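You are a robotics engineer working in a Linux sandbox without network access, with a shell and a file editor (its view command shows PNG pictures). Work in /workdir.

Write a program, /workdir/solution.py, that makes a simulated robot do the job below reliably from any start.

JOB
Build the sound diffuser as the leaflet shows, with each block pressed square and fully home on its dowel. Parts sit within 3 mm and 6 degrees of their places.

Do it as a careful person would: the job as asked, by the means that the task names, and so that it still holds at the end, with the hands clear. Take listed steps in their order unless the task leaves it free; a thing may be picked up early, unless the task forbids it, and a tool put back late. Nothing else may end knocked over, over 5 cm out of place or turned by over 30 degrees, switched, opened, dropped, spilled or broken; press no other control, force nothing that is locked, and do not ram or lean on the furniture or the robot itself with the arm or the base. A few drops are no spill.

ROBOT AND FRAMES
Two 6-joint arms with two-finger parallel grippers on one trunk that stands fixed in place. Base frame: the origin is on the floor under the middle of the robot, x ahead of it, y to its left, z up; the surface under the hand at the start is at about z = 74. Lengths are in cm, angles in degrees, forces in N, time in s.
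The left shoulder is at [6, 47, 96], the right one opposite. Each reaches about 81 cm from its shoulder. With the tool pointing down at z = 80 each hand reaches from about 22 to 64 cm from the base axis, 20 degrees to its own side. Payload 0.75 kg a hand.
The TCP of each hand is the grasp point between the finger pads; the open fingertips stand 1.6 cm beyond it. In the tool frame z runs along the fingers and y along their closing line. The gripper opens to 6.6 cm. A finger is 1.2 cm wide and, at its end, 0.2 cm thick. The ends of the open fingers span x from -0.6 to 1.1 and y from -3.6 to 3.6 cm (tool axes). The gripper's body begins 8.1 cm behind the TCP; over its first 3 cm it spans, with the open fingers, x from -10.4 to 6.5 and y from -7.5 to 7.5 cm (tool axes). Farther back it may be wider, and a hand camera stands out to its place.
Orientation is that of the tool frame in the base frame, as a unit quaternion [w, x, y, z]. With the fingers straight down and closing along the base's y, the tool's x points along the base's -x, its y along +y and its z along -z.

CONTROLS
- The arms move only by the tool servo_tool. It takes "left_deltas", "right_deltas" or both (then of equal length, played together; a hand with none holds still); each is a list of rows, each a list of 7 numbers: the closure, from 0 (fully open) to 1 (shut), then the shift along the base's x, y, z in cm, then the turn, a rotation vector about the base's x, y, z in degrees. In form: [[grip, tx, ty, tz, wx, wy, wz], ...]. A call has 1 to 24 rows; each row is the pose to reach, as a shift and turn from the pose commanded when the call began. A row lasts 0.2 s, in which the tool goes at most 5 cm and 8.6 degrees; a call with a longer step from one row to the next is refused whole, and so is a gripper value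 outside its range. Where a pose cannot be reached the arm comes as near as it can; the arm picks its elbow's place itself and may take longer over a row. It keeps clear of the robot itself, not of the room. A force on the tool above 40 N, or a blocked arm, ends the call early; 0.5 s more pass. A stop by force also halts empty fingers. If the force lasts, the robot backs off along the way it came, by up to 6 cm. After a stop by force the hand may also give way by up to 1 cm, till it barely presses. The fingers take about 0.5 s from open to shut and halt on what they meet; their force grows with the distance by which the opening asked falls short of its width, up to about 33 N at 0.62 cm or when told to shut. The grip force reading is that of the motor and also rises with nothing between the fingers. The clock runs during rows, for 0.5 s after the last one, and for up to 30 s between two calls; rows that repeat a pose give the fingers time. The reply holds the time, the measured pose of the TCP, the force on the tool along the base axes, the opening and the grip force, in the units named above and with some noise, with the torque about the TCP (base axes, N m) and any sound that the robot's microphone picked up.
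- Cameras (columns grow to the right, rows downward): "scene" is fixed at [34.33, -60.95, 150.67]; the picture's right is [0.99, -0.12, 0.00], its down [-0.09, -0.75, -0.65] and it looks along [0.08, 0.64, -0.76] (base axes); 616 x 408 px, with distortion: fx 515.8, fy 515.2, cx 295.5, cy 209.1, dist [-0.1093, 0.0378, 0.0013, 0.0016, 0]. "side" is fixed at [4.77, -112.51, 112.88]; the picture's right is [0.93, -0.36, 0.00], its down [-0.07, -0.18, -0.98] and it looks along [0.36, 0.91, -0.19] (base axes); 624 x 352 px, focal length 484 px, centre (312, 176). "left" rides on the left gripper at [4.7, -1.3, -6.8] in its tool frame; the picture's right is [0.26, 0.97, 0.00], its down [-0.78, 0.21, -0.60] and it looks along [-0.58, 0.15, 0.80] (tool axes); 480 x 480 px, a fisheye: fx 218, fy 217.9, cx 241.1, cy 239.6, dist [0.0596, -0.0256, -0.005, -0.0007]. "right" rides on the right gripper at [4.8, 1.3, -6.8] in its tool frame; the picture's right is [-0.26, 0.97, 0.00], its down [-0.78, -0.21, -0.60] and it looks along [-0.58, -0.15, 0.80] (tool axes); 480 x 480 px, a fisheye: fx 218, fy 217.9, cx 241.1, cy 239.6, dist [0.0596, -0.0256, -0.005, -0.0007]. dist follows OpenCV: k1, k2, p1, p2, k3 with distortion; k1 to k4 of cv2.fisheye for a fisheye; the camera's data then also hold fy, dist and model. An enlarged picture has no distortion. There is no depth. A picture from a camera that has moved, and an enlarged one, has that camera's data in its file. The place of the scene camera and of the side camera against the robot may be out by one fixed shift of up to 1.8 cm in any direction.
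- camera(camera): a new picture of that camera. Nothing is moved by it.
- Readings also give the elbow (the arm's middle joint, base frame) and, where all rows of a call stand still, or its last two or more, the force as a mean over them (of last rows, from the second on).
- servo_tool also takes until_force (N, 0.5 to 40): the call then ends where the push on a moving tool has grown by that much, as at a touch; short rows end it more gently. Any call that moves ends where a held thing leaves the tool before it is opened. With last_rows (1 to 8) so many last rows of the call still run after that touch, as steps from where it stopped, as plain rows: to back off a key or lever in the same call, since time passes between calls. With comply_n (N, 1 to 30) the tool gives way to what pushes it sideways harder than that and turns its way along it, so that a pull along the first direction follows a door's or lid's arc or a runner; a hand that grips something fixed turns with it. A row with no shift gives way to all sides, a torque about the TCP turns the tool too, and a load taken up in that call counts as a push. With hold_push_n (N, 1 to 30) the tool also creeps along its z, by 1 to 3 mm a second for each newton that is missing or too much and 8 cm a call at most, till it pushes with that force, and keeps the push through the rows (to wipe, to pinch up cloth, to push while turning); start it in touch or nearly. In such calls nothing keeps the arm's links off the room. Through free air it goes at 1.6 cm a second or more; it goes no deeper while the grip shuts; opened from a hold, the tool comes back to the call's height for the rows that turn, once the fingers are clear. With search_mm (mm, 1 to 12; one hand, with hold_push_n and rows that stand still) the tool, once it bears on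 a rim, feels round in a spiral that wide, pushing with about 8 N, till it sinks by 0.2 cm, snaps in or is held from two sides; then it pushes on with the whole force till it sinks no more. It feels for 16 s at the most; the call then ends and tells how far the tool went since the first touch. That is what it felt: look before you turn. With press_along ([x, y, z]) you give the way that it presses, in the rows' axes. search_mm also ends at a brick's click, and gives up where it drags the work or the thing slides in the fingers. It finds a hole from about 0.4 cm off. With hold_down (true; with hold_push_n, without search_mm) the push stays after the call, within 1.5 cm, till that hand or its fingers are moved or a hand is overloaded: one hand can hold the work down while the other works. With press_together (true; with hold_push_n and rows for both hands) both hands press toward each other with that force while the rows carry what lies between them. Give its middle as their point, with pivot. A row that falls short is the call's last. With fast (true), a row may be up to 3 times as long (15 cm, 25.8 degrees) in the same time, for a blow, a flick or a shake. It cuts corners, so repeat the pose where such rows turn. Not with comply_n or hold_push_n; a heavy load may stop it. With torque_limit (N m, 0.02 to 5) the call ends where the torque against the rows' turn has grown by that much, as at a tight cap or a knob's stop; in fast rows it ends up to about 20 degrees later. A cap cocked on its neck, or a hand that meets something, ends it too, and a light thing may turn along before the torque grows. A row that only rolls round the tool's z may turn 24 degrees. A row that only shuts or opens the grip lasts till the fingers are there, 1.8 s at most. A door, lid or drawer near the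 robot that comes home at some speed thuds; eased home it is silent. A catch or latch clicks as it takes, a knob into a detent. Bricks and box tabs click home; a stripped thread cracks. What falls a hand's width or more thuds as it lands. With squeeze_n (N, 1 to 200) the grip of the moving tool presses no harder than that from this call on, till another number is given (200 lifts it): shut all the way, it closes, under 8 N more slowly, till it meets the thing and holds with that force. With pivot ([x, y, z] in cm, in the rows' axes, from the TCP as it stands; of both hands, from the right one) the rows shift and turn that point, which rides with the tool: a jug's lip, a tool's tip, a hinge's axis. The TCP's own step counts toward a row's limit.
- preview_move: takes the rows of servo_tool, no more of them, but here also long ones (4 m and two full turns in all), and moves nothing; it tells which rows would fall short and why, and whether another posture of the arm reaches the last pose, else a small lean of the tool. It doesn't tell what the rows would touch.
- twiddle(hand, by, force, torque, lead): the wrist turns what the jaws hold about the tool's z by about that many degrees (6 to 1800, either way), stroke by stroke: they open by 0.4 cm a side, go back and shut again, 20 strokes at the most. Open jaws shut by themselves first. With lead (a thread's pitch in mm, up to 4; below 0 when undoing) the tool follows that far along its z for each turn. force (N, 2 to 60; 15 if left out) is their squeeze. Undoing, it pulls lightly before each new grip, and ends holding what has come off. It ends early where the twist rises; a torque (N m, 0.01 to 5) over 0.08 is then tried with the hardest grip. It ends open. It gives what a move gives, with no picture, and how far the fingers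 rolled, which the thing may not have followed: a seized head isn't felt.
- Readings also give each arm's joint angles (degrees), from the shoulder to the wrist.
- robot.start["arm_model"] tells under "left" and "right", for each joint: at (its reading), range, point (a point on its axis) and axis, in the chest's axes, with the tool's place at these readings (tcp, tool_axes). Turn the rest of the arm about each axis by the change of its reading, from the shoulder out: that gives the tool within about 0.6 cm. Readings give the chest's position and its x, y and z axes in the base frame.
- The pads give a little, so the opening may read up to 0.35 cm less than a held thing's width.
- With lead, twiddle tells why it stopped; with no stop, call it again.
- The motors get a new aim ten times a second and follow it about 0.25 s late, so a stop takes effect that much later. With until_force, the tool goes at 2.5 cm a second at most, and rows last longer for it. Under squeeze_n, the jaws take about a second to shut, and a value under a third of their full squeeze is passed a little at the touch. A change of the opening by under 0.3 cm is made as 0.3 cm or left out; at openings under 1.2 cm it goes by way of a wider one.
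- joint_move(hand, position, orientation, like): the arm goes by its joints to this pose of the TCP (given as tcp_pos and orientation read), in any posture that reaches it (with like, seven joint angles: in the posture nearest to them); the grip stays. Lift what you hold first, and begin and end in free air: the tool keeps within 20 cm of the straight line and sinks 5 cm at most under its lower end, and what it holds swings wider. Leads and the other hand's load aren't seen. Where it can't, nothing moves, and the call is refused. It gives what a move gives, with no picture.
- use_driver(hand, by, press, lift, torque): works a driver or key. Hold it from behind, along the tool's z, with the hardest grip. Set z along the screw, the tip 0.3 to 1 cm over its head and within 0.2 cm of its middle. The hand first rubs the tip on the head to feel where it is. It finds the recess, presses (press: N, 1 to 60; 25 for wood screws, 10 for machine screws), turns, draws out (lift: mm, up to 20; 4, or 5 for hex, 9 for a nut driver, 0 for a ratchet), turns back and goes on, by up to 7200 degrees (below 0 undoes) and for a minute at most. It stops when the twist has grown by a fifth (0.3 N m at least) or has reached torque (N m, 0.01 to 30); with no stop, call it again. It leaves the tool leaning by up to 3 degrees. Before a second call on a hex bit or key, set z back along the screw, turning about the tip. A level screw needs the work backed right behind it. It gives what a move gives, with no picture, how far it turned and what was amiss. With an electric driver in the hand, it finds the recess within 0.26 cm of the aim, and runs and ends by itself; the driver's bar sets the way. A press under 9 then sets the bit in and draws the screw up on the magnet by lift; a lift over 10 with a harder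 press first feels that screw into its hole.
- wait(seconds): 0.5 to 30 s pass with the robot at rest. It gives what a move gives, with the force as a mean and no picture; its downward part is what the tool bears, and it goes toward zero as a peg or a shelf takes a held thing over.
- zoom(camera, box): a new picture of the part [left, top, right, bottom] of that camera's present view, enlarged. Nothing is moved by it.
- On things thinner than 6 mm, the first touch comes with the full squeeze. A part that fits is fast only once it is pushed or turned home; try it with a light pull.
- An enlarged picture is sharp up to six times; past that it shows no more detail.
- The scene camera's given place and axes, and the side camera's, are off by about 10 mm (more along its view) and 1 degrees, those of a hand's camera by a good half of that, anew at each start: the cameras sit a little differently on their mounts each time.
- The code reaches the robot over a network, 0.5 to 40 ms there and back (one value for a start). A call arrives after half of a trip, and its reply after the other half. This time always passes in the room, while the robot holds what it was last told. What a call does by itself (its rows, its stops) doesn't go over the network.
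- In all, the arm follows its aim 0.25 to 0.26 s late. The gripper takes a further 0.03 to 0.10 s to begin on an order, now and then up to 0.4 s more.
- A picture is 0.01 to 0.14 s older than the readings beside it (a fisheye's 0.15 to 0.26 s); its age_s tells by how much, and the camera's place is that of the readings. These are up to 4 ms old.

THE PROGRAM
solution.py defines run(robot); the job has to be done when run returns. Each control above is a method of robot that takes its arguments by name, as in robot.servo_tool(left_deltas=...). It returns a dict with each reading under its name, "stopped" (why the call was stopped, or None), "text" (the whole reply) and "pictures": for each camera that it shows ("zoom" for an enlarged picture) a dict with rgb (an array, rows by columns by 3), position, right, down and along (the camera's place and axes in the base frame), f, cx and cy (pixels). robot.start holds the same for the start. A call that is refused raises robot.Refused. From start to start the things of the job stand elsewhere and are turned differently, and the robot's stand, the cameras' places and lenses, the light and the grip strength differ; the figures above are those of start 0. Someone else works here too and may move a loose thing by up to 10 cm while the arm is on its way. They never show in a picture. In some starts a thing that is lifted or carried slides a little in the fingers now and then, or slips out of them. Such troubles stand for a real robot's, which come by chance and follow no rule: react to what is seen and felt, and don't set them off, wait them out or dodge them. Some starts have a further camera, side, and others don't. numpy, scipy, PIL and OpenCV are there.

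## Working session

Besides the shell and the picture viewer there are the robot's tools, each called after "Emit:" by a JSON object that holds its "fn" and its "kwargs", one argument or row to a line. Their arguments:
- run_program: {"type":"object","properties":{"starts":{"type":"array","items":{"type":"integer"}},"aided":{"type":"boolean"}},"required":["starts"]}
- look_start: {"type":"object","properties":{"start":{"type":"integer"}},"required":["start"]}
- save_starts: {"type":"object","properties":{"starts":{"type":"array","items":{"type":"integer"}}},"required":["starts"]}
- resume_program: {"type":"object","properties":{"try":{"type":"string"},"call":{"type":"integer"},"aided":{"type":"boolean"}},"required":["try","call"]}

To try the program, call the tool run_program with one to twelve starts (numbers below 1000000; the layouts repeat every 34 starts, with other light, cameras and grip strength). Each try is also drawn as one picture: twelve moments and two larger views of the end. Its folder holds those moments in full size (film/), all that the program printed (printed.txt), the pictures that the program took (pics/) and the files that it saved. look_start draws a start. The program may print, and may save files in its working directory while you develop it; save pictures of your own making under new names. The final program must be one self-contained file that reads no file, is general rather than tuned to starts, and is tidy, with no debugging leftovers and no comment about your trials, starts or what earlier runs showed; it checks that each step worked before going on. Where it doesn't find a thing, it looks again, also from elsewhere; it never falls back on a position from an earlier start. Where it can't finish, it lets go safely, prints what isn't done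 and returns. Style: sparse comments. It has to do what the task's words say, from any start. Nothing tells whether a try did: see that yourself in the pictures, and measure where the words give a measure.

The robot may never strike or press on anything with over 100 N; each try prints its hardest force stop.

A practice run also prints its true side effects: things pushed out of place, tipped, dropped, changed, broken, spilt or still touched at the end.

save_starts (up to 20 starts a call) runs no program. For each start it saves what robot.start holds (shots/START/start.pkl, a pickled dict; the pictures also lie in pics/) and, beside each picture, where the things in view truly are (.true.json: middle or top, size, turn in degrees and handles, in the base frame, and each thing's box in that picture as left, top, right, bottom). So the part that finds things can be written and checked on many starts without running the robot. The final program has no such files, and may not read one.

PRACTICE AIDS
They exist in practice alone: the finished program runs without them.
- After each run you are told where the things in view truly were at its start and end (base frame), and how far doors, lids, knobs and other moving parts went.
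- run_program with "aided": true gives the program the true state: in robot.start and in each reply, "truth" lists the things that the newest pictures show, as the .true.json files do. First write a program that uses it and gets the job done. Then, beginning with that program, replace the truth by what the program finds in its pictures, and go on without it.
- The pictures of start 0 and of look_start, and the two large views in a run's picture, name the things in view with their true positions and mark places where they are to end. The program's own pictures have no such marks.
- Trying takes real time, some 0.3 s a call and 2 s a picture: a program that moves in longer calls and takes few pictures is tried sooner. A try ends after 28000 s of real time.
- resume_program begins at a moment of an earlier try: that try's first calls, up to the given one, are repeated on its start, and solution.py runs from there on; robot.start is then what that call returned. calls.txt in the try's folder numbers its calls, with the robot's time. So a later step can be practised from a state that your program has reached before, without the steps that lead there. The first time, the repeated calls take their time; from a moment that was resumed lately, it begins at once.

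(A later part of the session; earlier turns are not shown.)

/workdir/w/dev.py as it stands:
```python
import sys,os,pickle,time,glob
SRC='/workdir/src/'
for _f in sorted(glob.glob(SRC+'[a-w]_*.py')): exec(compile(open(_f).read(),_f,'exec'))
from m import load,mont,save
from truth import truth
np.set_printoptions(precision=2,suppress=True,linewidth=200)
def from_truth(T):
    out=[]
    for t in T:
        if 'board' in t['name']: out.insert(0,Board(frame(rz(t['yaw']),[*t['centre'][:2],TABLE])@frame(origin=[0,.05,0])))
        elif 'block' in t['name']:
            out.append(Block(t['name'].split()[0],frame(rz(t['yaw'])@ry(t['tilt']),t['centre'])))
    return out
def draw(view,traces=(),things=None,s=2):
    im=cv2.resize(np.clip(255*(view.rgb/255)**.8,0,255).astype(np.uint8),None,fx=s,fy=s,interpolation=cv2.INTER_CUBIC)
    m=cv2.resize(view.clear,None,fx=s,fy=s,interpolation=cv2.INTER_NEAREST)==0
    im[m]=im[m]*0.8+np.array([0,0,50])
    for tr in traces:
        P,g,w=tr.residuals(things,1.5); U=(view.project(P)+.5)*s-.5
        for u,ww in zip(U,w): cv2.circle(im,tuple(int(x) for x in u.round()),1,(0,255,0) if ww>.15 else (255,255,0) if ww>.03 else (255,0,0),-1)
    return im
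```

```bash
cd /workdir/src; cat c_arm.py d_map.py x_log.py
```

```text
# ---------------------------------------------------------------- arms

UPPER, BEND, FOREARM, HAND = 30.594, 11.31, 30.0, 19.97
LOW = np.array([-110, -50, 23, -135, 12, -166.0])
HIGH = np.array([110, 68, 150, 135, 121, 166.0])
OPEN, PINCH = 6.6, 5.0  # openings: in full, and for going round a block
PAD = 0.9  # from the TCP to the middle of the pads
# Sections of a finger in the tool frame: z, half width, and its inner and outer face beyond half the gap.
FINGER = np.array([[1.7, 0.6, 0.0, 0.2], [-3.4, 2.35, 0.35, 2.55], [-5.3, 3.3, 0.5, 3.0],
                   [-6.5, 3.0, 0.6, 3.0], [-8.1, 2.1, 0.7, 2.9]])
# Middles and half sizes in the tool frame: rail, camera, motor, bracket and wrist.
BODY = np.array([[[0, 0, -9.6], [2.3, 7.5, 1.5]], [[5.4, 0, -7.6], [1.1, 2.4, 1]], [[0, 0, -14], [2.6, 2, 3.5]],
                 [[-8.7, 0, -12.6], [3, 2.1, 2.2]], [[0, 0, -20], [4, 4, 4]]])
# How far each joint rests from its command after it has turned backward and forward.
LAG = np.array([[0.17, 2.65, 0.58, 0.15, 0.32, 0.17], [-0.17, 0.33, -0.18, -0.15, -0.12, -0.17]])
STIFFNESS = np.array([3.5, 3.5, 5.0, 1.5, 1.5, 1.5])  # N m per degree


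def tool_pose(joints, base):
    q = np.moveaxis(joints, -1, 0)
    waist = rz(q[0])
    forearm = waist @ ry(q[1] + q[2])
    tool = forearm @ rz(q[3]) @ ry(q[4]) @ rz(q[5])
    return frame(tool, base + UPPER * (waist @ ry(q[1] + BEND))[..., 2] + FOREARM * forearm[..., 2] + HAND * tool[..., 2])


def joint_angles(pose, base):
    """The posture with the elbow up; out of reach, the elbow comes out straight."""
    reach = pose[..., :3, 3] - HAND * pose[..., :3, 2] - base
    bend = np.arccos(np.clip((norm(reach) ** 2 - UPPER ** 2 - FOREARM ** 2) / (2 * UPPER * FOREARM), -1, 1))
    lean = np.arctan2(norm(reach[..., :2]), reach[..., 2])
    shoulder = np.degrees(lean - np.arctan2(FOREARM * np.sin(bend), UPPER + FOREARM * np.cos(bend))) - BEND
    elbow = np.degrees(bend) + BEND
    w = np.swapaxes(rz(heading(reach)) @ ry(shoulder + elbow), -1, -2) @ pose[..., :3, :3]
    wrist = np.degrees([np.arctan2(w[..., 1, 2], w[..., 0, 2]), np.arccos(np.clip(w[..., 2, 2], -1, 1)),
                        np.arctan2(w[..., 2, 1], -w[..., 2, 0])])
    return np.stack([heading(reach), shoulder, elbow, *wrist], -1)


def pointing(bearing, tilt, roll=0.0):
    """Fingers down and leaning by tilt toward the bearing; at roll 0 the camera is on the near side."""
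    return rz(bearing) @ ry(180 - np.asarray(tilt)) @ rz(roll)


def finger_sections(gap):
    return np.array([[[[x, side * (gap / 2 + y), z] for x in (-half, half) for y in (inner, outer)]
                      for z, half, inner, outer in FINGER] for side in (-1, 1)])


class Halted(Exception):
    """A step did not go as planned."""


class Arm:
    """One arm: its readings, its calibration and its moves, which make up for the joints' friction."""
    size = 15
    PRIOR = spread(1.5, 0.5, 0.5, 3.5, 1.2, 3, 0.7, 0.7, 0.7, 0.6, 0.6, 0.6, 0.45, 0.45, 0.35)
    DRIFT = PRIOR * 0.004 ** 2

    def __init__(self, robot, side):
        self.robot, self.side = robot, side
        self.sign = 1 if side == "right" else -1
        self.base = np.array([6.0, -47.0 * self.sign, 96.0])
        self.error = np.zeros(self.size)  # joint offsets, base shift, camera mount
        self.slack = np.eye(4)  # what the newest picture showed beyond the calibration
        self.lag = LAG.copy()
        self.opening, self.load, self.grey, self.oriented = OPEN, None, None, False
        self.read(robot.start)
        self.command, self.adrift = self.joints - self.lag[1], True
        self.mount = inverse(tool_pose(self.joints, self.base)) @ View(robot.start["pictures"][side]).pose

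    def read(self, reply):
        w, x, y, z = reply[self.side + "_orientation"]
        pose = frame(Rotation.from_quat([x, y, z, w]).as_matrix(), reply[self.side + "_tcp_pos"])
        self.joints = joint_angles(pose, self.base)
        self.gap = reply[self.side + "_finger_gap"]
        self.force = np.array(reply.get(self.side + "_mean force", reply[self.side + "_wrist_force"]))

    def nudge(self, step):
        self.error = self.error + step

    def forward(self, joints):
        return self.slack @ tool_pose(joints + self.error[:6], self.base + self.error[6:9])

    def solve(self, pose):
        return joint_angles(inverse(self.slack) @ pose, self.base + self.error[6:9]) - self.error[:6]

    def reaches(self, pose, spare=0.0):
        joints = self.solve(pose)
        return ((joints > LOW + spare) & (joints < HIGH - spare)).all(-1)

    @property
    def pose(self):
        return self.forward(self.joints)

    def lens_pose(self):
        return nudged(self.mount, self.error[9:])

    def lens_slopes(self):
        """How the camera's pose depends on the calibration."""
        here, columns = self.pose @ self.lens_pose(), []
        for step in 1e-3 * np.eye(self.size):
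            self.nudge(step)
            columns.append(between(here, self.pose @ self.lens_pose()) / 1e-3)
            self.nudge(-step)
        return np.transpose(columns)

    def picture(self, box=None):
        if box is None:
            return View(self.robot.camera(camera=self.side)["pictures"][self.side])
        return View(self.robot.zoom(camera=self.side, box=[int(v) for v in box])["pictures"]["zoom"])

    def send(self, commands, **options):
        start = tool_pose(self.command, self.base)
        poses = tool_pose(np.array(commands), self.base)
        rows = [[float(1 - self.opening / OPEN), *map(float, between(start, p))] for p in poses]
        reply = self.robot.servo_tool(**{self.side + "_deltas": rows}, **options)
        self.read(reply)
        self.command = commands[-1]
        if reply["stopped"]:
            self.command, self.adrift = self.joints, True
            raise Halted(reply["stopped"])
        if self.load and not self.holds():
            raise Halted("the block has left the fingers")
        return reply

    def holds(self):
        return SIDE - 0.5 < self.gap < SIDE + 0.5

    def anchor(self):
        """Makes the commanded pose known again; for free air."""
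        if self.adrift:
            self.command = self.joints - self.lag[0]
            pose = tool_pose(self.command, self.base)
            x, y, z, w = map(float, Rotation.from_matrix(pose[:3, :3]).as_quat())
            self.read(self.robot.joint_move(hand=self.side, position=pose[:3, 3].tolist(), orientation=[w, x, y, z]))
            self.adrift = False

    def follow(self, path, pace=1.0, learn=True):
        """Goes smoothly along a path of postures."""
        path = np.vstack([self.joints, path])
        poses = tool_pose(path, self.base)
        turns = Rotation.from_matrix(poses[1:, :3, :3] @ poses[:-1, :3, :3].transpose(0, 2, 1)).magnitude()
        effort = np.maximum(norm(np.diff(poses[:, :3, 3], axis=0)) / 3.6, np.degrees(turns) / 6.5) / pace
        effort = np.r_[0, np.cumsum(effort + 1e-6)]
        parts = int(effort[-1] / 17) + 1
        count = int(1.15 * effort[-1] / parts) + 3
        ramp = min(2.5, count / 2)
        speed = np.minimum(np.minimum(np.arange(count) + 0.8, count - np.arange(count) - 0.6) / ramp, 1)
        for part in range(parts):
            marks = (part + np.cumsum(speed) / speed.sum()) * effort[-1] / parts
            self.pursue(np.transpose([np.interp(marks, effort, q) for q in path.T]), learn)

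    def pursue(self, postures, learn):
        at, command, run, commands = self.joints, self.command, np.zeros(6), []
        for posture in postures:
            step = np.where(np.abs(posture - at) > 0.025, posture - at, 0)
            run = np.where(step * run < 0, step, run + step)
            wanted = np.where(step == 0, command, posture - np.where(step > 0, self.lag[1], self.lag[0]))
            jump = between(tool_pose(command, self.base), tool_pose(wanted, self.base))
            pieces = int(max(norm(jump[:3]) / 4.8, norm(jump[3:]) / 8.3)) + 1
            commands += list(np.linspace(command, wanted, pieces + 1)[1:])
            at, command = at + step, wanted
        commands.append(command)
        for first in range(0, len(commands), 24):
            self.send(commands[first:first + 24])
        if learn and not self.adrift:
            for way, moved in enumerate((run < -0.25, run > 0.25)):
                seen = np.clip(self.joints - command, LAG[way] - 0.6, LAG[way] + 0.6)
                self.lag[way] += 0.25 * moved * (seen - self.lag[way])

    def line(self, pose, pace=0.5, learn=True):
        steps = np.linspace(0, 1, 13)[1:, None] * between(self.pose, pose)
        self.follow(self.solve(nudged(self.pose, steps)), pace, learn)

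    def settle(self, pose, point=(0, 0, 0), tolerance=0.1, tries=2):
        """Corrects what is left of the error at a point of the tool frame."""
        for _ in range(tries):
            miss = (apply(pose, point) - apply(self.pose, point)) * [1, 1, 0.5]
            if norm(miss) < tolerance and norm(between(self.pose, pose)[3:]) < 0.4 + 3 * tolerance:
                break
            self.line(pose)

    def press(self, pose, force):
        """Pushes the pads straight down from the pose with about that force."""
        posture = self.solve(pose)
        slopes = (self.forward(posture + 0.01 * np.eye(6)) - pose)[:, 2] @ [0, 0, PAD, 1] / 0.01
        give = -force * slopes * np.degrees(0.01) / STIFFNESS
        share = np.clip(0.5 + (give + posture - self.joints) / 0.2, 0, 1)
        command = posture + give - (self.lag[0] + share * (self.lag[1] - self.lag[0]))
        self.send(list(np.linspace(self.command, command, 5)[1:]) + [command])

    def grip(self, opening):
        if opening != self.opening:
            self.opening = opening
            self.send([self.command])


# ---------------------------------------------------------------- the map

JITTER = spread(0.06, 0.06, 0.06, 0.15, 0.15, 0.15)
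SURE = 3.0  # log odds at which a hole's place counts as known


class Map:
    """The board, the blocks and the arms' calibrations, refined together with every picture."""

    def __init__(self, arms):
        self.arms, self.members = arms, list(arms)
        self.covariance = block_diag(*[a.PRIOR for a in arms])
        self.board, self.blocks = None, []
        self.backdrop, self.dice = 66.0, np.random.default_rng(1)
        self.surface = np.zeros((2,) + ground(0.5).shape[:2])  # votes for bare table: grey or wooden, grey

    def things(self):
        return [self.board] * (self.board is not None) + [b for b in self.blocks if b.carrier not in self.arms]

    def loose(self):
        return [b for b in self.blocks if b.carrier is None]

    def seated(self):
        return [b for b in self.blocks if b.cell]

    def known(self, kind):
        return [b for b in self.blocks if b.kind == kind and b.trust > 0.9]

    def span(self, member):
        first = sum(m.size for m in self.members[:self.members.index(member)])
        return slice(first, first + member.size)

    def forget(self, member):
        if member in self.members:
            span = self.span(member)
            self.covariance = np.delete(np.delete(self.covariance, span, 0), span, 1)
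            self.members.remove(member)

    def loosen(self, member, covariance):
        self.forget(member)
        self.members.append(member)
        self.covariance = block_diag(self.covariance, covariance)

    def drop(self, block):
        self.forget(block)
        self.blocks.remove(block)

    def calibrated(self, arm):
        return self.covariance[self.span(arm), self.span(arm)].diagonal()[9:11].max() < 0.22 ** 2

    def look(self, arm):
        """Takes a picture with the hand's camera and brings the map up to date with it."""
        view = arm.picture()
        arm.slack = np.eye(4)
        view.pose, view.support = arm.lens_pose(), {}
        pieces = [np.vstack(piece) for finger in finger_sections(arm.gap) for piece in zip(finger, finger[1:])]
        for piece in pieces + [BODY[0, 0] + CORNERS * BODY[0, 1] * [1, 0.2, 1] + y * EY for y in range(-6, 7, 3)]:
            view.cover(view.clear, piece, 0, 5 if self.calibrated(arm) else 20)
        if arm.grey is None:
            view.pose = arm.pose @ arm.lens_pose()
            arm.grey = table_hue(view)
        view.classify(arm.grey)
        if arm.load:
            self.see_load(arm, view)
        view.pose = arm.pose @ arm.lens_pose()
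        if arm.oriented or self.orient(arm, view):
            self.track(arm, view)
            arm.slack = view.pose @ inverse(arm.pose @ arm.lens_pose())
            self.judge(arm, view)
        return view

    def orient(self, arm, view):
        """Takes the first bearings of a hand's camera from the board."""
        pose = find_board(view, self.board and self.board.pose, self.seated())
        if pose is None:
            return False
        if self.board is None:
            self.board = Board(frame(rz(heading(pose[:3, 0])), [*pose[:2, 3], TABLE]))
            self.loosen(self.board, resting(10, 30))
        quarters = round(heading((inverse(pose) @ self.board.pose)[:3, 0]) / 90)
        view.pose = self.board.pose @ inverse(pose @ frame(rz(90.0 * quarters))) @ view.pose
        arm.oriented = True
        return True

    def see_load(self, arm, view):
        """Measures how the block sits in the fingers, then masks it."""
        load = arm.load
        view.pose, load.seen = arm.lens_pose(), 0.0
        for wide in (False, True):
            twin = Block(load.kind, load.local)
            errors = spread(1.2, 0.15, 1.2, 3, 16, 3) if wide else spread(0.3, 0.1, 0.3, 1.5, 3, 1.5)
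            if wide:
                twin.nudge(best_step(view, [twin], (), twin, errors))
            seen = fit(view, twin, (), errors, 10)
            if seen > load.seen:
                best, load.seen = twin.pose, seen
            if load.seen > 0.8:
                break
        if load.seen > 0.4:
            load.local = best
        face = EndFace(view, Block(load.kind, load.local), [])
        if face.shown and load.seen > 0.7 and load.hole_odds < SURE:
            load.weigh_hole(face.evidence(view))
        view.cover(view.clear, apply(load.local, CORNERS * load.half), 0, 4)

    def track(self, arm, view):
        for member in self.members:
            self.covariance[self.span(member), self.span(member)] += member.DRIFT
        expected, slopes = arm.pose @ arm.lens_pose(), arm.lens_slopes()
        own = slopes @ self.covariance[self.span(arm), self.span(arm)] @ slopes.T + JITTER
        things, schedule = self.things(), (7, 3)
        if own.diagonal()[3:].max() > 0.6 ** 2:
            schedule = (12, 7, 3)
            if np.allclose(view.pose, expected):
                view.nudge(best_step(view, things, (), view, own))
        traces, _ = adjust([view], things, [view], own, schedule, moved=between(expected, view.pose))
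        support = dict(zip(things, zip(*traces[0].support(things, 2.0))))
        self.review_board(view, *support[self.board])
        self.review_blocks(view, support)
        things, shared = self.things(), slopes @ self.covariance[self.span(arm)]
        joint = np.block([[own, shared], [shared.T, self.covariance]])
        moved = np.r_[between(expected, view.pose), np.zeros(len(self.covariance))]
        traces, joint = adjust([view], things, [view] + self.members, joint, (5, 2), moved=moved)
        self.covariance = (joint[6:, 6:] + joint[6:, 6:].T) / 2
        view.trace, view.things = traces[0], things
        view.support = dict(zip(things, zip(*traces[0].support(things))))

    def review_board(self, view, count, seen):
        """Looks for the board if it is not where the map has it."""
        if count > 40 and seen < 0.55 or self.board.trust < 0:
            pose = find_board(view, self.board.pose, self.seated())
            if pose is not None and pose[2, 2] > 0.998 and abs(pose[2, 3] - TABLE) < 1:
                self.board.pose = frame(rz(heading(pose[:3, 0])), [*pose[:2, 3], TABLE])
                self.board.plate_odds[:], self.board.trust = 0, 0.0
                self.loosen(self.board, resting(2, 5))

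    def review_blocks(self, view, support):
        """Looks for the blocks that are missing or not where the map has them."""
        doubtful = [b for b in self.loose() if support[b][0] > 12 and support[b][1] < 0.8]
        for kind in STEPS:
            if len([b for b in self.known(kind) if b not in doubtful]) >= COUNT[kind]:
                continue
            for block, seen in find_blocks(view, kind, [t for t in self.things() if t not in doubtful]):
                rivals = [b for b in doubtful if b in self.blocks and (overlap(block, b) or overlap(b, block))]
                if any(seen < support[b][1] + 0.1 for b in rivals):
                    continue
                for rival in rivals:
                    alike = rival.pose[:3, 2] @ block.pose[:3, 2]
                    if rival.kind == kind and abs(alike) > 0.9:
                        block.weigh_hole(np.sign(alike) * min(rival.hole_odds, 2))
                        block.trust = min(rival.trust, 1)
                    self.drop(rival)
                self.blocks.append(block)
                self.loosen(block, resting(10, 30))

    def judge(self, arm, view):
        """Weighs what the picture says about each thing, the places of the holes and the bare table."""
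        board, boxes = self.board, [b for t in self.things() for b in t.boxes()]
        for thing in [board] + self.loose():
            count, seen = view.support[thing]
            vote = np.interp(seen, [0.3, 0.55, 0.8], [-1.5, 0, 0.8]) * np.clip((count - 8) / 20, 0, 1)
            thing.trust = np.clip(thing.trust + vote, -1, 2.5)
        if view.support[board][1] > 0.6 and not self.seated():
            board.plate_odds += plate_evidence(view, board.pose, boxes)
            quarters = board.plate_odds.argmax()
            board.pose, board.plate_odds = board.pose @ frame(rz(90.0 * quarters)), np.roll(board.plate_odds, -quarters)
        for block in self.loose():
            if block.trust < 0:
                self.drop(block)
            elif view.support[block][1] > 0.65 and block.hole_odds < SURE:
                self.see_hole(arm, view, block, boxes)
        if self.calibrated(arm) and not arm.load:
            self.see_table(view, boxes)

    def see_hole(self, arm, view, block, boxes):
        face = EndFace(view, block, boxes)
        if face.shown:
            if face.span * view.focal[0] < 7:
                middle = np.clip(view.project(face.points.mean((0, 1))), 35, np.array(view.clear.shape[::-1]) - 36)
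                pose, view = view.pose, arm.picture([*middle - 35, *middle + 35])
                view.pose = pose
            block.weigh_hole(face.evidence(view))

    def see_table(self, view, boxes):
        points = ground(0.5)
        pixels = view.project(points)
        near = view.is_clear(pixels) & (norm(points - view.pose[:3, 3]) < 42)
        covered = np.zeros_like(view.clear)
        for pose, half in boxes:
            view.cover(covered, apply(pose, CORNERS * half), 1, 3)
        covered = view.pick(covered, pixels) > 0
        light, grey = view.pick(view.rgb[..., 1], pixels), view.pick(view.shares[NEUTRAL], pixels) > 0.5
        coloured = view.pick(view.shares[CLASSES.index("wood")] + view.shares[CLASSES.index("cream")], pixels) > 0.6
        if (near & ~covered & grey).sum() > 300:
            lit = light > 0.4 * np.median(light[near & ~covered & grey])
            for votes, bare in zip(self.surface, (lit & (grey | coloured), lit & grey)):
                votes += near * np.where(covered, 0.3, 2.0 * bare - 1)

    def cluttered(self):
        """Where the table is not known to be clear of all but the job's things, on the terrain's grid."""
        either, grey = (cv2.morphologyEx(np.uint8(v > 0), cv2.MORPH_OPEN, np.ones((5, 5))) for v in self.surface)
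        either[:np.argmax(grey.sum(1) > 0.5 * grey.sum(1).max()) + 1] = 0
        return np.uint8(either == 0).repeat(2, 0).repeat(2, 1)


def table_hue(view):
    """The hue of the grey table, from the lighter half of what lies before the robot."""
    points = ground(1.0).reshape(-1, 3)
    pixels = view.project(points[(np.abs(points[:, :2] - [47, 0]) < [15, 18]).all(1)])
    pixels = pixels[view.is_clear(pixels)]
    light = view.pick(view.rgb, pixels)[:, 1]
    return np.median(view.pick(view.chroma(), pixels)[light >= np.median(light)], axis=0)


# ---- development logging
import pickle, time, traceback
np.set_printoptions(precision=2, suppress=True, linewidth=250)
OUT = open('out.txt', 'w'); S = dict(t=0, n=0, calls=0, truth=None, looks=[])
def P(*a): print('%4.0f' % S['t'], *a, file=OUT, flush=True)
def drawn(view, s=1):
    im = np.clip(255 * (view.rgb / 255) ** .8, 0, 255).astype(np.uint8)
    if hasattr(view, 'trace'):
        Q, g, w = view.trace.residuals(view.things, 1.5); U = view.project(Q).round().astype(int)
        for u, ww in zip(U, w): cv2.circle(im, (int(u[0]), int(u[1])), 1, (0, 255, 0) if ww > .15 else (255, 255, 0) if ww > .03 else (255, 0, 0), -1)
    return im
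class Spy:
    def __init__(s, r): s.r = r; s.start = r.start; s.Refused = r.Refused
    def __getattr__(s, n):
        def f(**k):
            o = getattr(s.r, n)(**k); S['calls'] += 1; S['t'] = o.get('clock', S['t'])
            if n == 'camera': S['truth'] = o.get('truth')
            for l in o.get('text', '').split('\n'):
                if 'sound' in l or 'thud' in l or 'click' in l: P('   SOUND', l[:150])
            return o
        return f
def name(b): return '%s(%.1f,%.1f,%.1f)' % (b.kind, *b.pose[:3, 3])
def wrap_(cls, n, before=None, after=None):
    f = getattr(cls, n)
    def g(*a, **k):
        if before: before(*a)
        r = f(*a, **k)
        if after: after(r, *a)
        return r
    setattr(cls, n, g)
tilt_ = lambda t: '%.0f' % np.degrees(np.arccos(np.clip(-t[2, 2], -1, 1)))
def after_look(v, W, a):
    S['n'] += 1; im = drawn(v); txt = ''
    if a.load:
        pose = v.pose; v.pose = a.lens_pose()
        for e in a.load.edges: cv2.polylines(im, [v.project(apply(a.load.local, np.linspace(e[0], e[1], 6))).round().astype(np.int32)], False, (255, 0, 255), 1)
        v.pose = pose; txt = ' load %.2f %s' % (a.load.seen, between(S.get('grasp', a.load.local), a.load.local)[[0, 2, 4]]); S['grasp'] = a.load.local
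        if 'home' in S: txt += ' err %s' % between(S['home'], inverse(W.board.pose) @ a.load.pose)
    else: S.pop('grasp', 0)
    cv2.imwrite('v%03d.jpg' % S['n'], im[..., ::-1], [1, 88])
    n, sup = np.array(list(v.support.values()) or [[0, 0]]).T
    low = [name(t) + '%.1f' % s[1] for t, s in v.support.items() if s[0] > 20 and s[1] < .6]
    sl = between(inverse(a.slack) @ a.pose, a.pose)
    P('   v%03d c%d %s n%d sup %.2f/%d slack %.2f/%.2f' % (S['n'], S['calls'], a.side[0], len(W.blocks), n @ sup / max(1, n.sum()), n.sum(), norm(sl[:3]), norm(sl[3:])) + txt, *low)
    S['looks'].append(dict(n=S['n'], call=S['calls'], side=a.side, joints=a.joints, gap=a.gap, error=a.error, pose=v.pose, grey=a.grey, truth=S['truth'], board=W.board and W.board.pose, blocks=[(b.kind, b.pose, b.cell, b.trust, b.hole_odds, b is a.load) for b in W.blocks]))
wrap_(Map, 'look', None, after_look)
wrap_(Map, 'drop', lambda W, b: b.trust > -.01 and b.carrier is None or P('   drop', name(b)))
def before_fetch(J, plan, b, er):
    c, a, g, o = plan.pickup(b); P('FETCH', '' if er[0] else 'aside', a.side, name(b), 'cost %.1f tilt %s open %.1f hole %.1f' % (c, tilt_(b.pose @ g), o, b.hole_odds), 'q', a.solve(b.pose @ g).round())
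wrap_(Job, 'fetch', before_fetch)
wrap_(Job, 'place', lambda J, a, p: P('PLACE', 'up' if p[2, 2] > .9 else 'lying', p[:2, 3], 'tilt', tilt_(p @ inverse(a.load.local))))
def before_seat(J, a, h, c): S['home'] = h; P('SEAT', c, a.side, 'tilt', tilt_(h @ inverse(a.load.local)), 'q', a.solve(J.world.board.pose @ h @ inverse(a.load.local)).round())
wrap_(Job, 'seat', before_seat, lambda r, *a: S.pop('home', 0))
wrap_(Job, 'slide', lambda J, a, t, s: P('SLIDE', a.side, s, 'tilt', tilt_(t), 'from', J.world.board.pose[:2, 3], heading(J.world.board.pose[:3, 0])), lambda r, J, *a: P('   board', J.world.board.pose[:2, 3], heading(J.world.board.pose[:3, 0])))
wrap_(Job, 'search', lambda J: P('SEARCH', {k: len(J.world.known(k)) for k in STEPS}))
wrap_(Job, 'unblock', lambda J, *a: P('UNBLOCK', a[0], a[-1]))
wrap_(Job, 'recover', lambda J, t: (P('TROUBLE', t, 'gap', J.active.gap, J.active.force), S.pop('home', 0)))
wrap_(Job, 'survey', None, lambda r, J: P('SURVEYED', J.world.backdrop, [(b.kind[:2], round(b.trust, 1), round(b.hole_odds, 1)) for b in J.world.blocks]))
def after_line(r, a, pose, pace=.5, learn=True):
    if not learn or pace <= .3:
        e = between(S['home'], inverse(S['J'].world.board.pose) @ a.load.pose) if 'home' in S and a.load else None
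        P('      line miss', between(pose, a.pose)[:3], *(['at', e[:3]] if e is not None else []))
wrap_(Arm, 'line', None, after_line)
wrap_(Arm, 'press', None, lambda r, a, p, f: P('      press', f, 'F', a.force, 'miss', between(p, a.pose)))
wrap_(Arm, 'grip', None, lambda r, a, o: o or P('      gap', a.gap))
wrap_(Job, 'build', lambda J: S.update(J=J))
run0 = run
def run(robot):
    try: run0(Spy(robot))
    except Exception: P(traceback.format_exc()); raise
    finally:
        P('END cpu %.0f' % time.process_time(), 'pending', S['J'].pending()); pickle.dump(S['looks'], open('looks.pkl', 'wb'))
```

```bash
cd /workdir; cat w/mock.py; ls w runs; cat w/lay.py
```

```text
from dev import *
from lay import top
class R:
    class Refused(Exception): pass
def run_layout(s,verbose=False):
    r=R(); r.start=load(s); T=from_truth(truth(s)); TT=truth(s); log=[]; stats=dict(t=0,minc=9)
    J=Job(r); W=J.world
    plug=[t for t in TT if t['name']=='green plug'][0]['centre']
    g=ground(.5); bare=(g[...,0]>plug[0]-13)&(g[...,1]<plug[1]-1.5)&(np.abs(g[...,1]-(plug[1]-62.5))>.6)&(g[...,1]>plug[1]-78)&(g[...,0]<70)
    def survey():
        W.board,W.blocks=T[0],T[1:]
        for t in T: t.trust=2.5; t.hole_odds=5
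        W.surface[:]=bare; J.active=J.arms[0]; W.backdrop=max([60.0]+[t.corners()[:,0].max()+1.5 for t in T])
    J.survey=survey
    class V:
        @property
        def support(s): return {t:(50,1.) for t in W.things()}
    def look(a):
        if W.board: W.board.trust=2.5
        return V()
    W.look=look
    for a in J.arms:
        def follow(path,pace=1,learn=True,a=a):
            if ((path<LOW-.5)|(path>HIGH+.5)).any(): log.append('LIMIT %s'%np.flatnonzero(((path<LOW-.5)|(path>HIGH+.5)).any(0)))
            if len(path)>20 and W.board:
                c=J.terrain().clearance(a.forward(path),hand_points(a),.5).min()
                if c<.7: log.append('CLOSE %.1f'%c)
            P=a.forward(np.vstack([a.joints,path])); tr=Rotation.from_matrix(P[1:,:3,:3]@P[:-1,:3,:3].transpose(0,2,1)).magnitude()
            stats['t']+=1.3+.23*np.maximum(norm(np.diff(P[:,:3,3],axis=0))/3.6,np.degrees(tr)/6.5).sum()/pace
            a.joints=np.clip(path[-1],LOW,HIGH)
        def grip(o,a=a): a.gap=o if o else .76 if a.opening<3 else 3.9; a.opening=o; stats['t']+=1.4
        def press(p,f,a=a): a.joints=a.solve(p); stats['t']+=1.5
        a.follow=follow; a.grip=grip; a.anchor=lambda:0; a.press=press
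    f0,p0,s0,d0,u0=J.fetch,J.place,J.seat,J.slide,J.unblock
    tilt=lambda t:'%.0f'%np.degrees(np.arccos(-t[2,2]))
    frames=[top(T,2.5,str(s))]
    def fetch(plan,b,er):
        c,a,g,o=plan.pickup(b); log.append('|%s%s%s(%d,%d)c%.1f t%s%s'%('' if er[0] else 'park ',a.side[0].upper(),b.kind[:2],*b.pose[:2,3],c,tilt(b.pose@g),' X' if o>6 else '')); return f0(plan,b,er)
    def place(a,p): log.append('>%s(%d,%d)t%s'%('up' if p[2,2]>.9 else 'ly',*p[:2,3],tilt(p@inverse(a.load.local)))); p0(a,p)
    def seat(a,h,c): log.append('>S%d%d t%s'%(*c,tilt(h@inverse(a.load.local)))); s0(a,h,c)
    def slide(a,t,sh): log.append('|SLIDE %s %s'%(a.side[0],sh[:2])); d0(a,t,sh); frames.append(top(W.things(),2.5,''))
    def unblock(*k): log.append('|UNBLOCK'); return u0(*k)
    def search(): log.append('|SEARCH'); J.searches+=1; return J.searches<2
    def recover(t): log.append('TROUBLE %s'%t); raise t
    J.fetch,J.place,J.seat,J.slide,J.unblock,J.search,J.recover=fetch,place,seat,slide,unblock,search,recover
    t0=time.time(); J.build(); txt=' '.join(log)
    print(s,'left',len(J.pending()),'moves',txt.count('>'),'park',txt.count('park'),'crooked',txt.count(' X'),'unblock',txt.count('UNB'),'limit',txt.count('LIMIT'),'close',txt.count('CLOSE'),'sim %.0f cpu %.0f'%(stats['t'],time.time()-t0),[l for l in log if 'SLIDE' in l],flush=True)
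    if verbose or J.pending(): print('  ',txt)
    frames.append(top(W.things(),2.5,'end')); return frames
if __name__=='__main__':
    v='-v' in sys.argv
    for s in [int(x) for x in sys.argv[1:] if x!='-v']: save(f'm{s}.png',mont(run_layout(s,v)[:3],3))
runs:
003_start0
004_start0
005_start0
005_start16
005_start6
005_start9
006_start0
007_start0
008_start0
009_start0
009_start9
010_start0
011_start0
012_start8
013_start8
014_start1
014_start10
014_start14
014_start15
014_start24
014_start29
014_start31
014_start8

w:
a.png
a1.png
a1.py
a10.png
a14.png
a15.png
a16.png
a24.png
a29.png
a31.png
a6.png
a8.png
a9.png
b.png
bg.py
cal.py
cal2.py
colstat.py
dev.py
dims.pkl
dims.py
ekf.py
ends.pkl
ends.py
fing.py
ho0.pkl
ho16.pkl
ho6.pkl
ho9.pkl
holes1.pkl
holes15.pkl
lay.py
left.png
m.py
m0.png
m1.png
m10.png
m11.png
m12.png
m13.png
m14.png
m15.png
m16.png
m17.png
m18.png
m19.png
m2.png
m20.png
m21.png
m22.png
m23.png
m24.png
m25.png
m26.png
m27.png
m28.png
m29.png
m3.png
m30.png
m31.png
m32.png
m33.png
m4.png
m5.png
m6.png
m7.png
m8.png
m9.png
mnt.py
mock.py
mounts.pkl
o1.txt
o2.txt
play.py
right.png
seat.py
stiff.py
surv.py
t1.py
t16.txt
t6.txt
t9.txt
trk.py
trk0.pkl
trk16.pkl
trk6.pkl
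trk9.pkl
truth.py
wood.py
from dev import *
COL=dict(cream=(230,215,170),teal=(0,150,150),orange=(240,120,0),brown=(110,70,50),board=(60,60,60))
def top(things,s=3,title='',extra=None):
    im=np.full((int(60*s),int(110*s),3),235,np.uint8)
    f=lambda p:np.stack([(55-p[...,1])*s,(80-p[...,0])*s],-1).round().astype(np.int32)
    for sy in (47,-47):
        for r in (56,66): cv2.circle(im,tuple(f(np.array([6.,sy]))),int(r*s),(170,170,255),1)
    for t in things:
        cv2.fillConvexPoly(im,cv2.convexHull(f(t.corners())),COL[t.kind])
        if t.kind=='board': cv2.circle(im,tuple(f(apply(t.pose,[0,-9,0]))),3,(255,255,0),-1)
        else: cv2.circle(im,tuple(f(apply(t.pose,[0,0,-t.length/2]))),2,(255,0,0),-1)
    if extra: extra(im,f)
    cv2.putText(im,title,(2,12),0,.45,(0,0,0)); cv2.rectangle(im,(0,0),im.shape[1::-1],(0,0,0)); return im
if __name__=='__main__':
    ims=[]
    for s in range(34):
        T=truth(s); th=from_truth(T)
        def ex(im,f):
            for t in T:
                if 'block' not in t['name'] and 'board' not in t['name']: cv2.circle(im,tuple(f(np.array(t['centre']))),3,(200,0,200),1)
        ims.append(top(th,3,f'{s} n={len(th)-1}',ex))
    save('a.png',mont(ims,5))
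```

Emit:
{"fn": "run_program", "kwargs": {
  "starts": [0,1,8],
  "aided": true
}}

```text
start 0: the program ran to its end; ended at 1167 s after 678 calls; force stops 3, the hardest at 44 N; side effects: none; picture: runs/015_start0/film.png
truly, at the start (base frame, cm): diffuser board middle [48.9, -1.5, 75.7], turned -90.0 degrees; cream block middle [48.8, -17.8, 75.5], turned 75.0 degrees; cream block middle [29.3, -10.8, 75.5], turned -103.0 degrees; cream block middle [35.7, -10.8, 75.5], turned 87.0 degrees; cream block middle [38.6, 23.5, 75.5], turned -7.0 degrees; teal block middle [50.4, -25.0, 76.0], turned -85.0 degrees; teal block middle [31.1, 22.5, 76.0], turned 17.0 degrees; teal block middle [60.2, 23.9, 76.0], turned -53.0 degrees; orange block middle [47.7, 24.9, 76.0], turned -33.0 degrees; orange block middle [41.0, -17.9, 76.0], turned -139.0 degrees; orange block middle [32.5, 3.3, 76.0], turned 151.0 degrees; orange block middle [62.7, 2.6, 76.0], turned -109.0 degrees; brown block middle [36.0, 12.1, 76.0], turned -11.0 degrees; brown block middle [58.9, -15.6, 76.0], turned -12.0 degrees; brown block middle [59.6, -24.6, 76.0], turned 60.0 degrees; green plug middle [38.1, 30.5, 74.6], turned -90.0 degrees
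truly, at the end (base frame, cm): diffuser board middle [32.3, -1.8, 75.7], turned -175.0 degrees; cream block middle [38.0, 4.9, 77.5], turned 5.0 degrees; cream block middle [34.5, -3.7, 77.5], turned -175.0 degrees; cream block middle [26.6, -8.6, 77.5], turned -85.0 degrees; cream block middle [30.0, 0.1, 77.5], turned 95.0 degrees; teal block middle [25.6, 3.8, 79.0], turned -175.0 degrees; teal block middle [38.3, 0.8, 79.0], turned 95.0 degrees; teal block middle [60.2, 23.9, 76.0], turned -53.0 degrees; orange block middle [40.8, 48.3, 78.5], turned 71.0 degrees; orange block middle [38.7, -20.7, 76.0], turned -122.0 degrees; orange block middle [31.0, 37.0, 78.5], turned -71.0 degrees; orange block middle [62.7, 2.6, 76.0], turned -109.0 degrees; brown block middle [31.3, 48.5, 76.0], turned 107.0 degrees; brown block middle [58.9, -15.6, 76.0], turned -12.0 degrees; brown block middle [59.7, -24.5, 76.0], turned 61.0 degrees; blue plug middle [38.1, 43.0, 74.6], turned -90.0 degrees
Not done: no block is seated in row 1 column 2, row 1 column 3, row 2 column 1, row 2 column 3, row 2 column 4, row 3 column 1, row 3 column 2, row 3 column 4, row 4 column 2

start 1: the program ran to its end; ended at 1544 s after 967 calls; force stops 0; side effects: none; picture: runs/015_start1/film.png
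truly, at the start (base frame, cm): diffuser board middle [54.0, -11.5, 75.7], turned -90.0 degrees; cream block middle [39.1, -20.1, 75.5], turned 179.0 degrees; cream block middle [46.2, -27.7, 75.5], turned 31.0 degrees; cream block middle [50.3, 14.4, 75.5], turned -153.0 degrees; cream block middle [64.9, 3.9, 75.5], turned 35.0 degrees; teal block middle [54.2, -35.0, 76.0], turned -148.0 degrees; teal block middle [39.8, -12.7, 76.0], turned -37.0 degrees; teal block middle [35.4, 16.5, 76.0], turned -46.0 degrees; orange block middle [65.4, 16.7, 76.0], turned 76.0 degrees; orange block middle [36.7, -32.0, 76.0], turned -31.0 degrees; orange block middle [39.9, -3.6, 76.0], turned 53.0 degrees; orange block middle [64.6, -25.3, 76.0], turned 144.0 degrees; brown block middle [57.6, -26.1, 76.0], turned -50.0 degrees; brown block middle [38.5, -41.9, 76.0], turned 22.0 degrees; brown block middle [62.5, -33.8, 76.0], turned 50.0 degrees; green plug middle [43.0, 20.5, 74.6], turned -90.0 degrees
truly, at the end (base frame, cm): diffuser board middle [42.9, -35.9, 75.7], turned -89.0 degrees; cream block middle [45.0, -33.8, 77.5], turned -179.0 degrees; cream block middle [41.0, -38.1, 77.5], turned 91.0 degrees; cream block middle [49.4, -42.0, 77.5], turned 92.0 degrees; cream block middle [36.6, -29.9, 77.5], turned 1.0 degrees; teal block middle [40.7, -29.8, 79.1], turned -179.0 degrees; teal block middle [45.1, -38.0, 79.1], turned -86.0 degrees; teal block middle [36.9, -42.3, 79.0], turned -179.0 degrees; orange block middle [36.7, -34.0, 80.6], turned 3.0 degrees; orange block middle [44.9, -29.7, 80.5], turned -88.0 degrees; orange block middle [41.1, -42.2, 80.5], turned 92.0 degrees; orange block middle [49.3, -37.9, 80.5], turned -89.0 degrees;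 brown block middle [37.2, 32.0, 76.0], turned 83.0 degrees; brown block middle [63.1, -60.9, 76.0], turned 29.0 degrees; brown block middle [62.5, -33.8, 76.0], turned 50.0 degrees; blue plug middle [43.0, 33.0, 74.6], turned -90.0 degrees
Not done: no block is seated in row 1 column 2, row 2 column 4, row 3 column 2

start 8: the program crashed; ended at 1199 s after 924 calls; force stops 2, the hardest at 40 N; side effects: none; picture: runs/015_start8/film.png
truly, at the start (base frame, cm): diffuser board middle [56.4, -0.6, 75.7], turned -84.0 degrees; cream block middle [49.9, -19.3, 75.5], turned 152.0 degrees; cream block middle [42.4, -19.4, 75.5], turned -8.0 degrees; cream block middle [45.2, 14.5, 75.5], turned 14.0 degrees; cream block middle [67.2, 26.1, 75.5], turned -108.0 degrees; teal block middle [35.8, 6.0, 76.0], turned -66.0 degrees; teal block middle [35.0, 23.2, 76.0], turned -79.0 degrees; teal block middle [55.8, 22.0, 76.0], turned -101.0 degrees; orange block middle [66.9, 16.7, 76.0], turned -40.0 degrees; orange block middle [50.2, -32.3, 76.0], turned 64.0 degrees; orange block middle [46.7, 25.2, 76.0], turned -59.0 degrees; orange block middle [36.5, 31.4, 76.0], turned 34.0 degrees; brown block middle [37.7, -9.2, 76.0], turned 135.0 degrees; brown block middle [65.6, -15.6, 76.0], turned 0.0 degrees; brown block middle [60.8, -24.2, 76.0], turned 87.0 degrees; green plug middle [43.1, 30.5, 74.6], turned -90.0 degrees
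truly, at the end (base frame, cm): diffuser board middle [46.9, 24.5, 75.7], turned -76.0 degrees; cream block middle [54.5, 20.0, 77.5], turned -166.0 degrees; cream block middle [39.4, 29.0, 77.5], turned -76.0 degrees; cream block middle [45.4, 22.0, 77.5], turned 14.0 degrees; cream block middle [48.4, 27.0, 77.5], turned -167.0 degrees; teal block middle [49.4, 23.0, 79.0], turned 104.0 degrees; teal block middle [43.4, 30.1, 79.0], turned -76.0 degrees; teal block middle [35.6, 8.2, 76.0], turned 157.0 degrees; orange block middle [66.9, 16.7, 76.0], turned -40.0 degrees; orange block middle [50.2, -32.3, 76.0], turned 64.0 degrees; orange block middle [65.0, 38.7, 76.0], turned -141.0 degrees; orange block middle [37.0, 39.6, 76.0], turned -116.0 degrees; brown block middle [37.7, -9.2, 76.0], turned 135.0 degrees; brown block middle [65.6, -15.6, 76.0], turned 0.0 degrees; brown block middle [60.8, -24.2, 76.0], turned 87.0 degrees; green lead middle [53.0, 37.3, 74.3]
solution.py:579: RuntimeWarning: invalid value encountered in divide
  return np.bincount(pose, (gain * weight).sum(1), len(poses)) / np.maximum(seen, 0.75 * whole)
Traceback (most recent call last):
  File "solution.py", line 1774, in run
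    try: run0(Spy(robot))
         ~~~~^^^^^^^^^^^^
  File "solution.py", line 1701, in run
    job.finish()
    ~~~~~~~~~~^^
  File "solution.py", line 1686, in finish
    self.park(self.active)
    ~~~~~~~~~^^^^^^^^^^^^^
  File "solution.py", line 1427, in park
    self.travel(arm, frame(pointing(10 * arm.sign, 0), [27, -42 * arm.sign, 104]))
    ~~~~~~~~~~~^^^^^^^^^^^^^^^^^^^^^^^^^^^^^^^^^^^^^^^^^^^^^^^^^^^^^^^^^^^^^^^^^^^
  File "solution.py", line 1443, in travel
    arm.follow(route(arm, np.clip(arm.solve(pose), LOW, HIGH), self.terrain()), 0.8 if arm.load else 1.0)
    ~~~~~~~~~~^^^^^^^^^^^^^^^^^^^^^^^^^^^^^^^^^^^^^^^^^^^^^^^^^^^^^^^^^^^^^^^^^^^^^^^^^^^^^^^^^^^^^^^^^^^
  File "solution.py", line 807, in follow
    self.pursue(np.transpose([np.interp(marks, effort, q) for q in path.T]), learn)
    ~~~~~~~~~~~^^^^^^^^^^^^^^^^^^^^^^^^^^^^^^^^^^^^^^^^^^^^^^^^^^^^^^^^^^^^^^^^^^^^
  File "solution.py", line 821, in pursue
    self.send(commands[first:first + 24])
    ~~~~~~~~~^^^^^^^^^^^^^^^^^^^^^^^^^^^^
  File "solution.py", line 772, in send
    reply = self.robot.servo_tool(**{self.side + "_deltas": rows}, **options)
  File "solution.py", line 1721, in f
    o = getattr(s.r, n)(**k); S['calls'] += 1; S['t'] = o.get('clock', S['t'])
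Refused: row 7 steps farther than a row can; nothing moved
```

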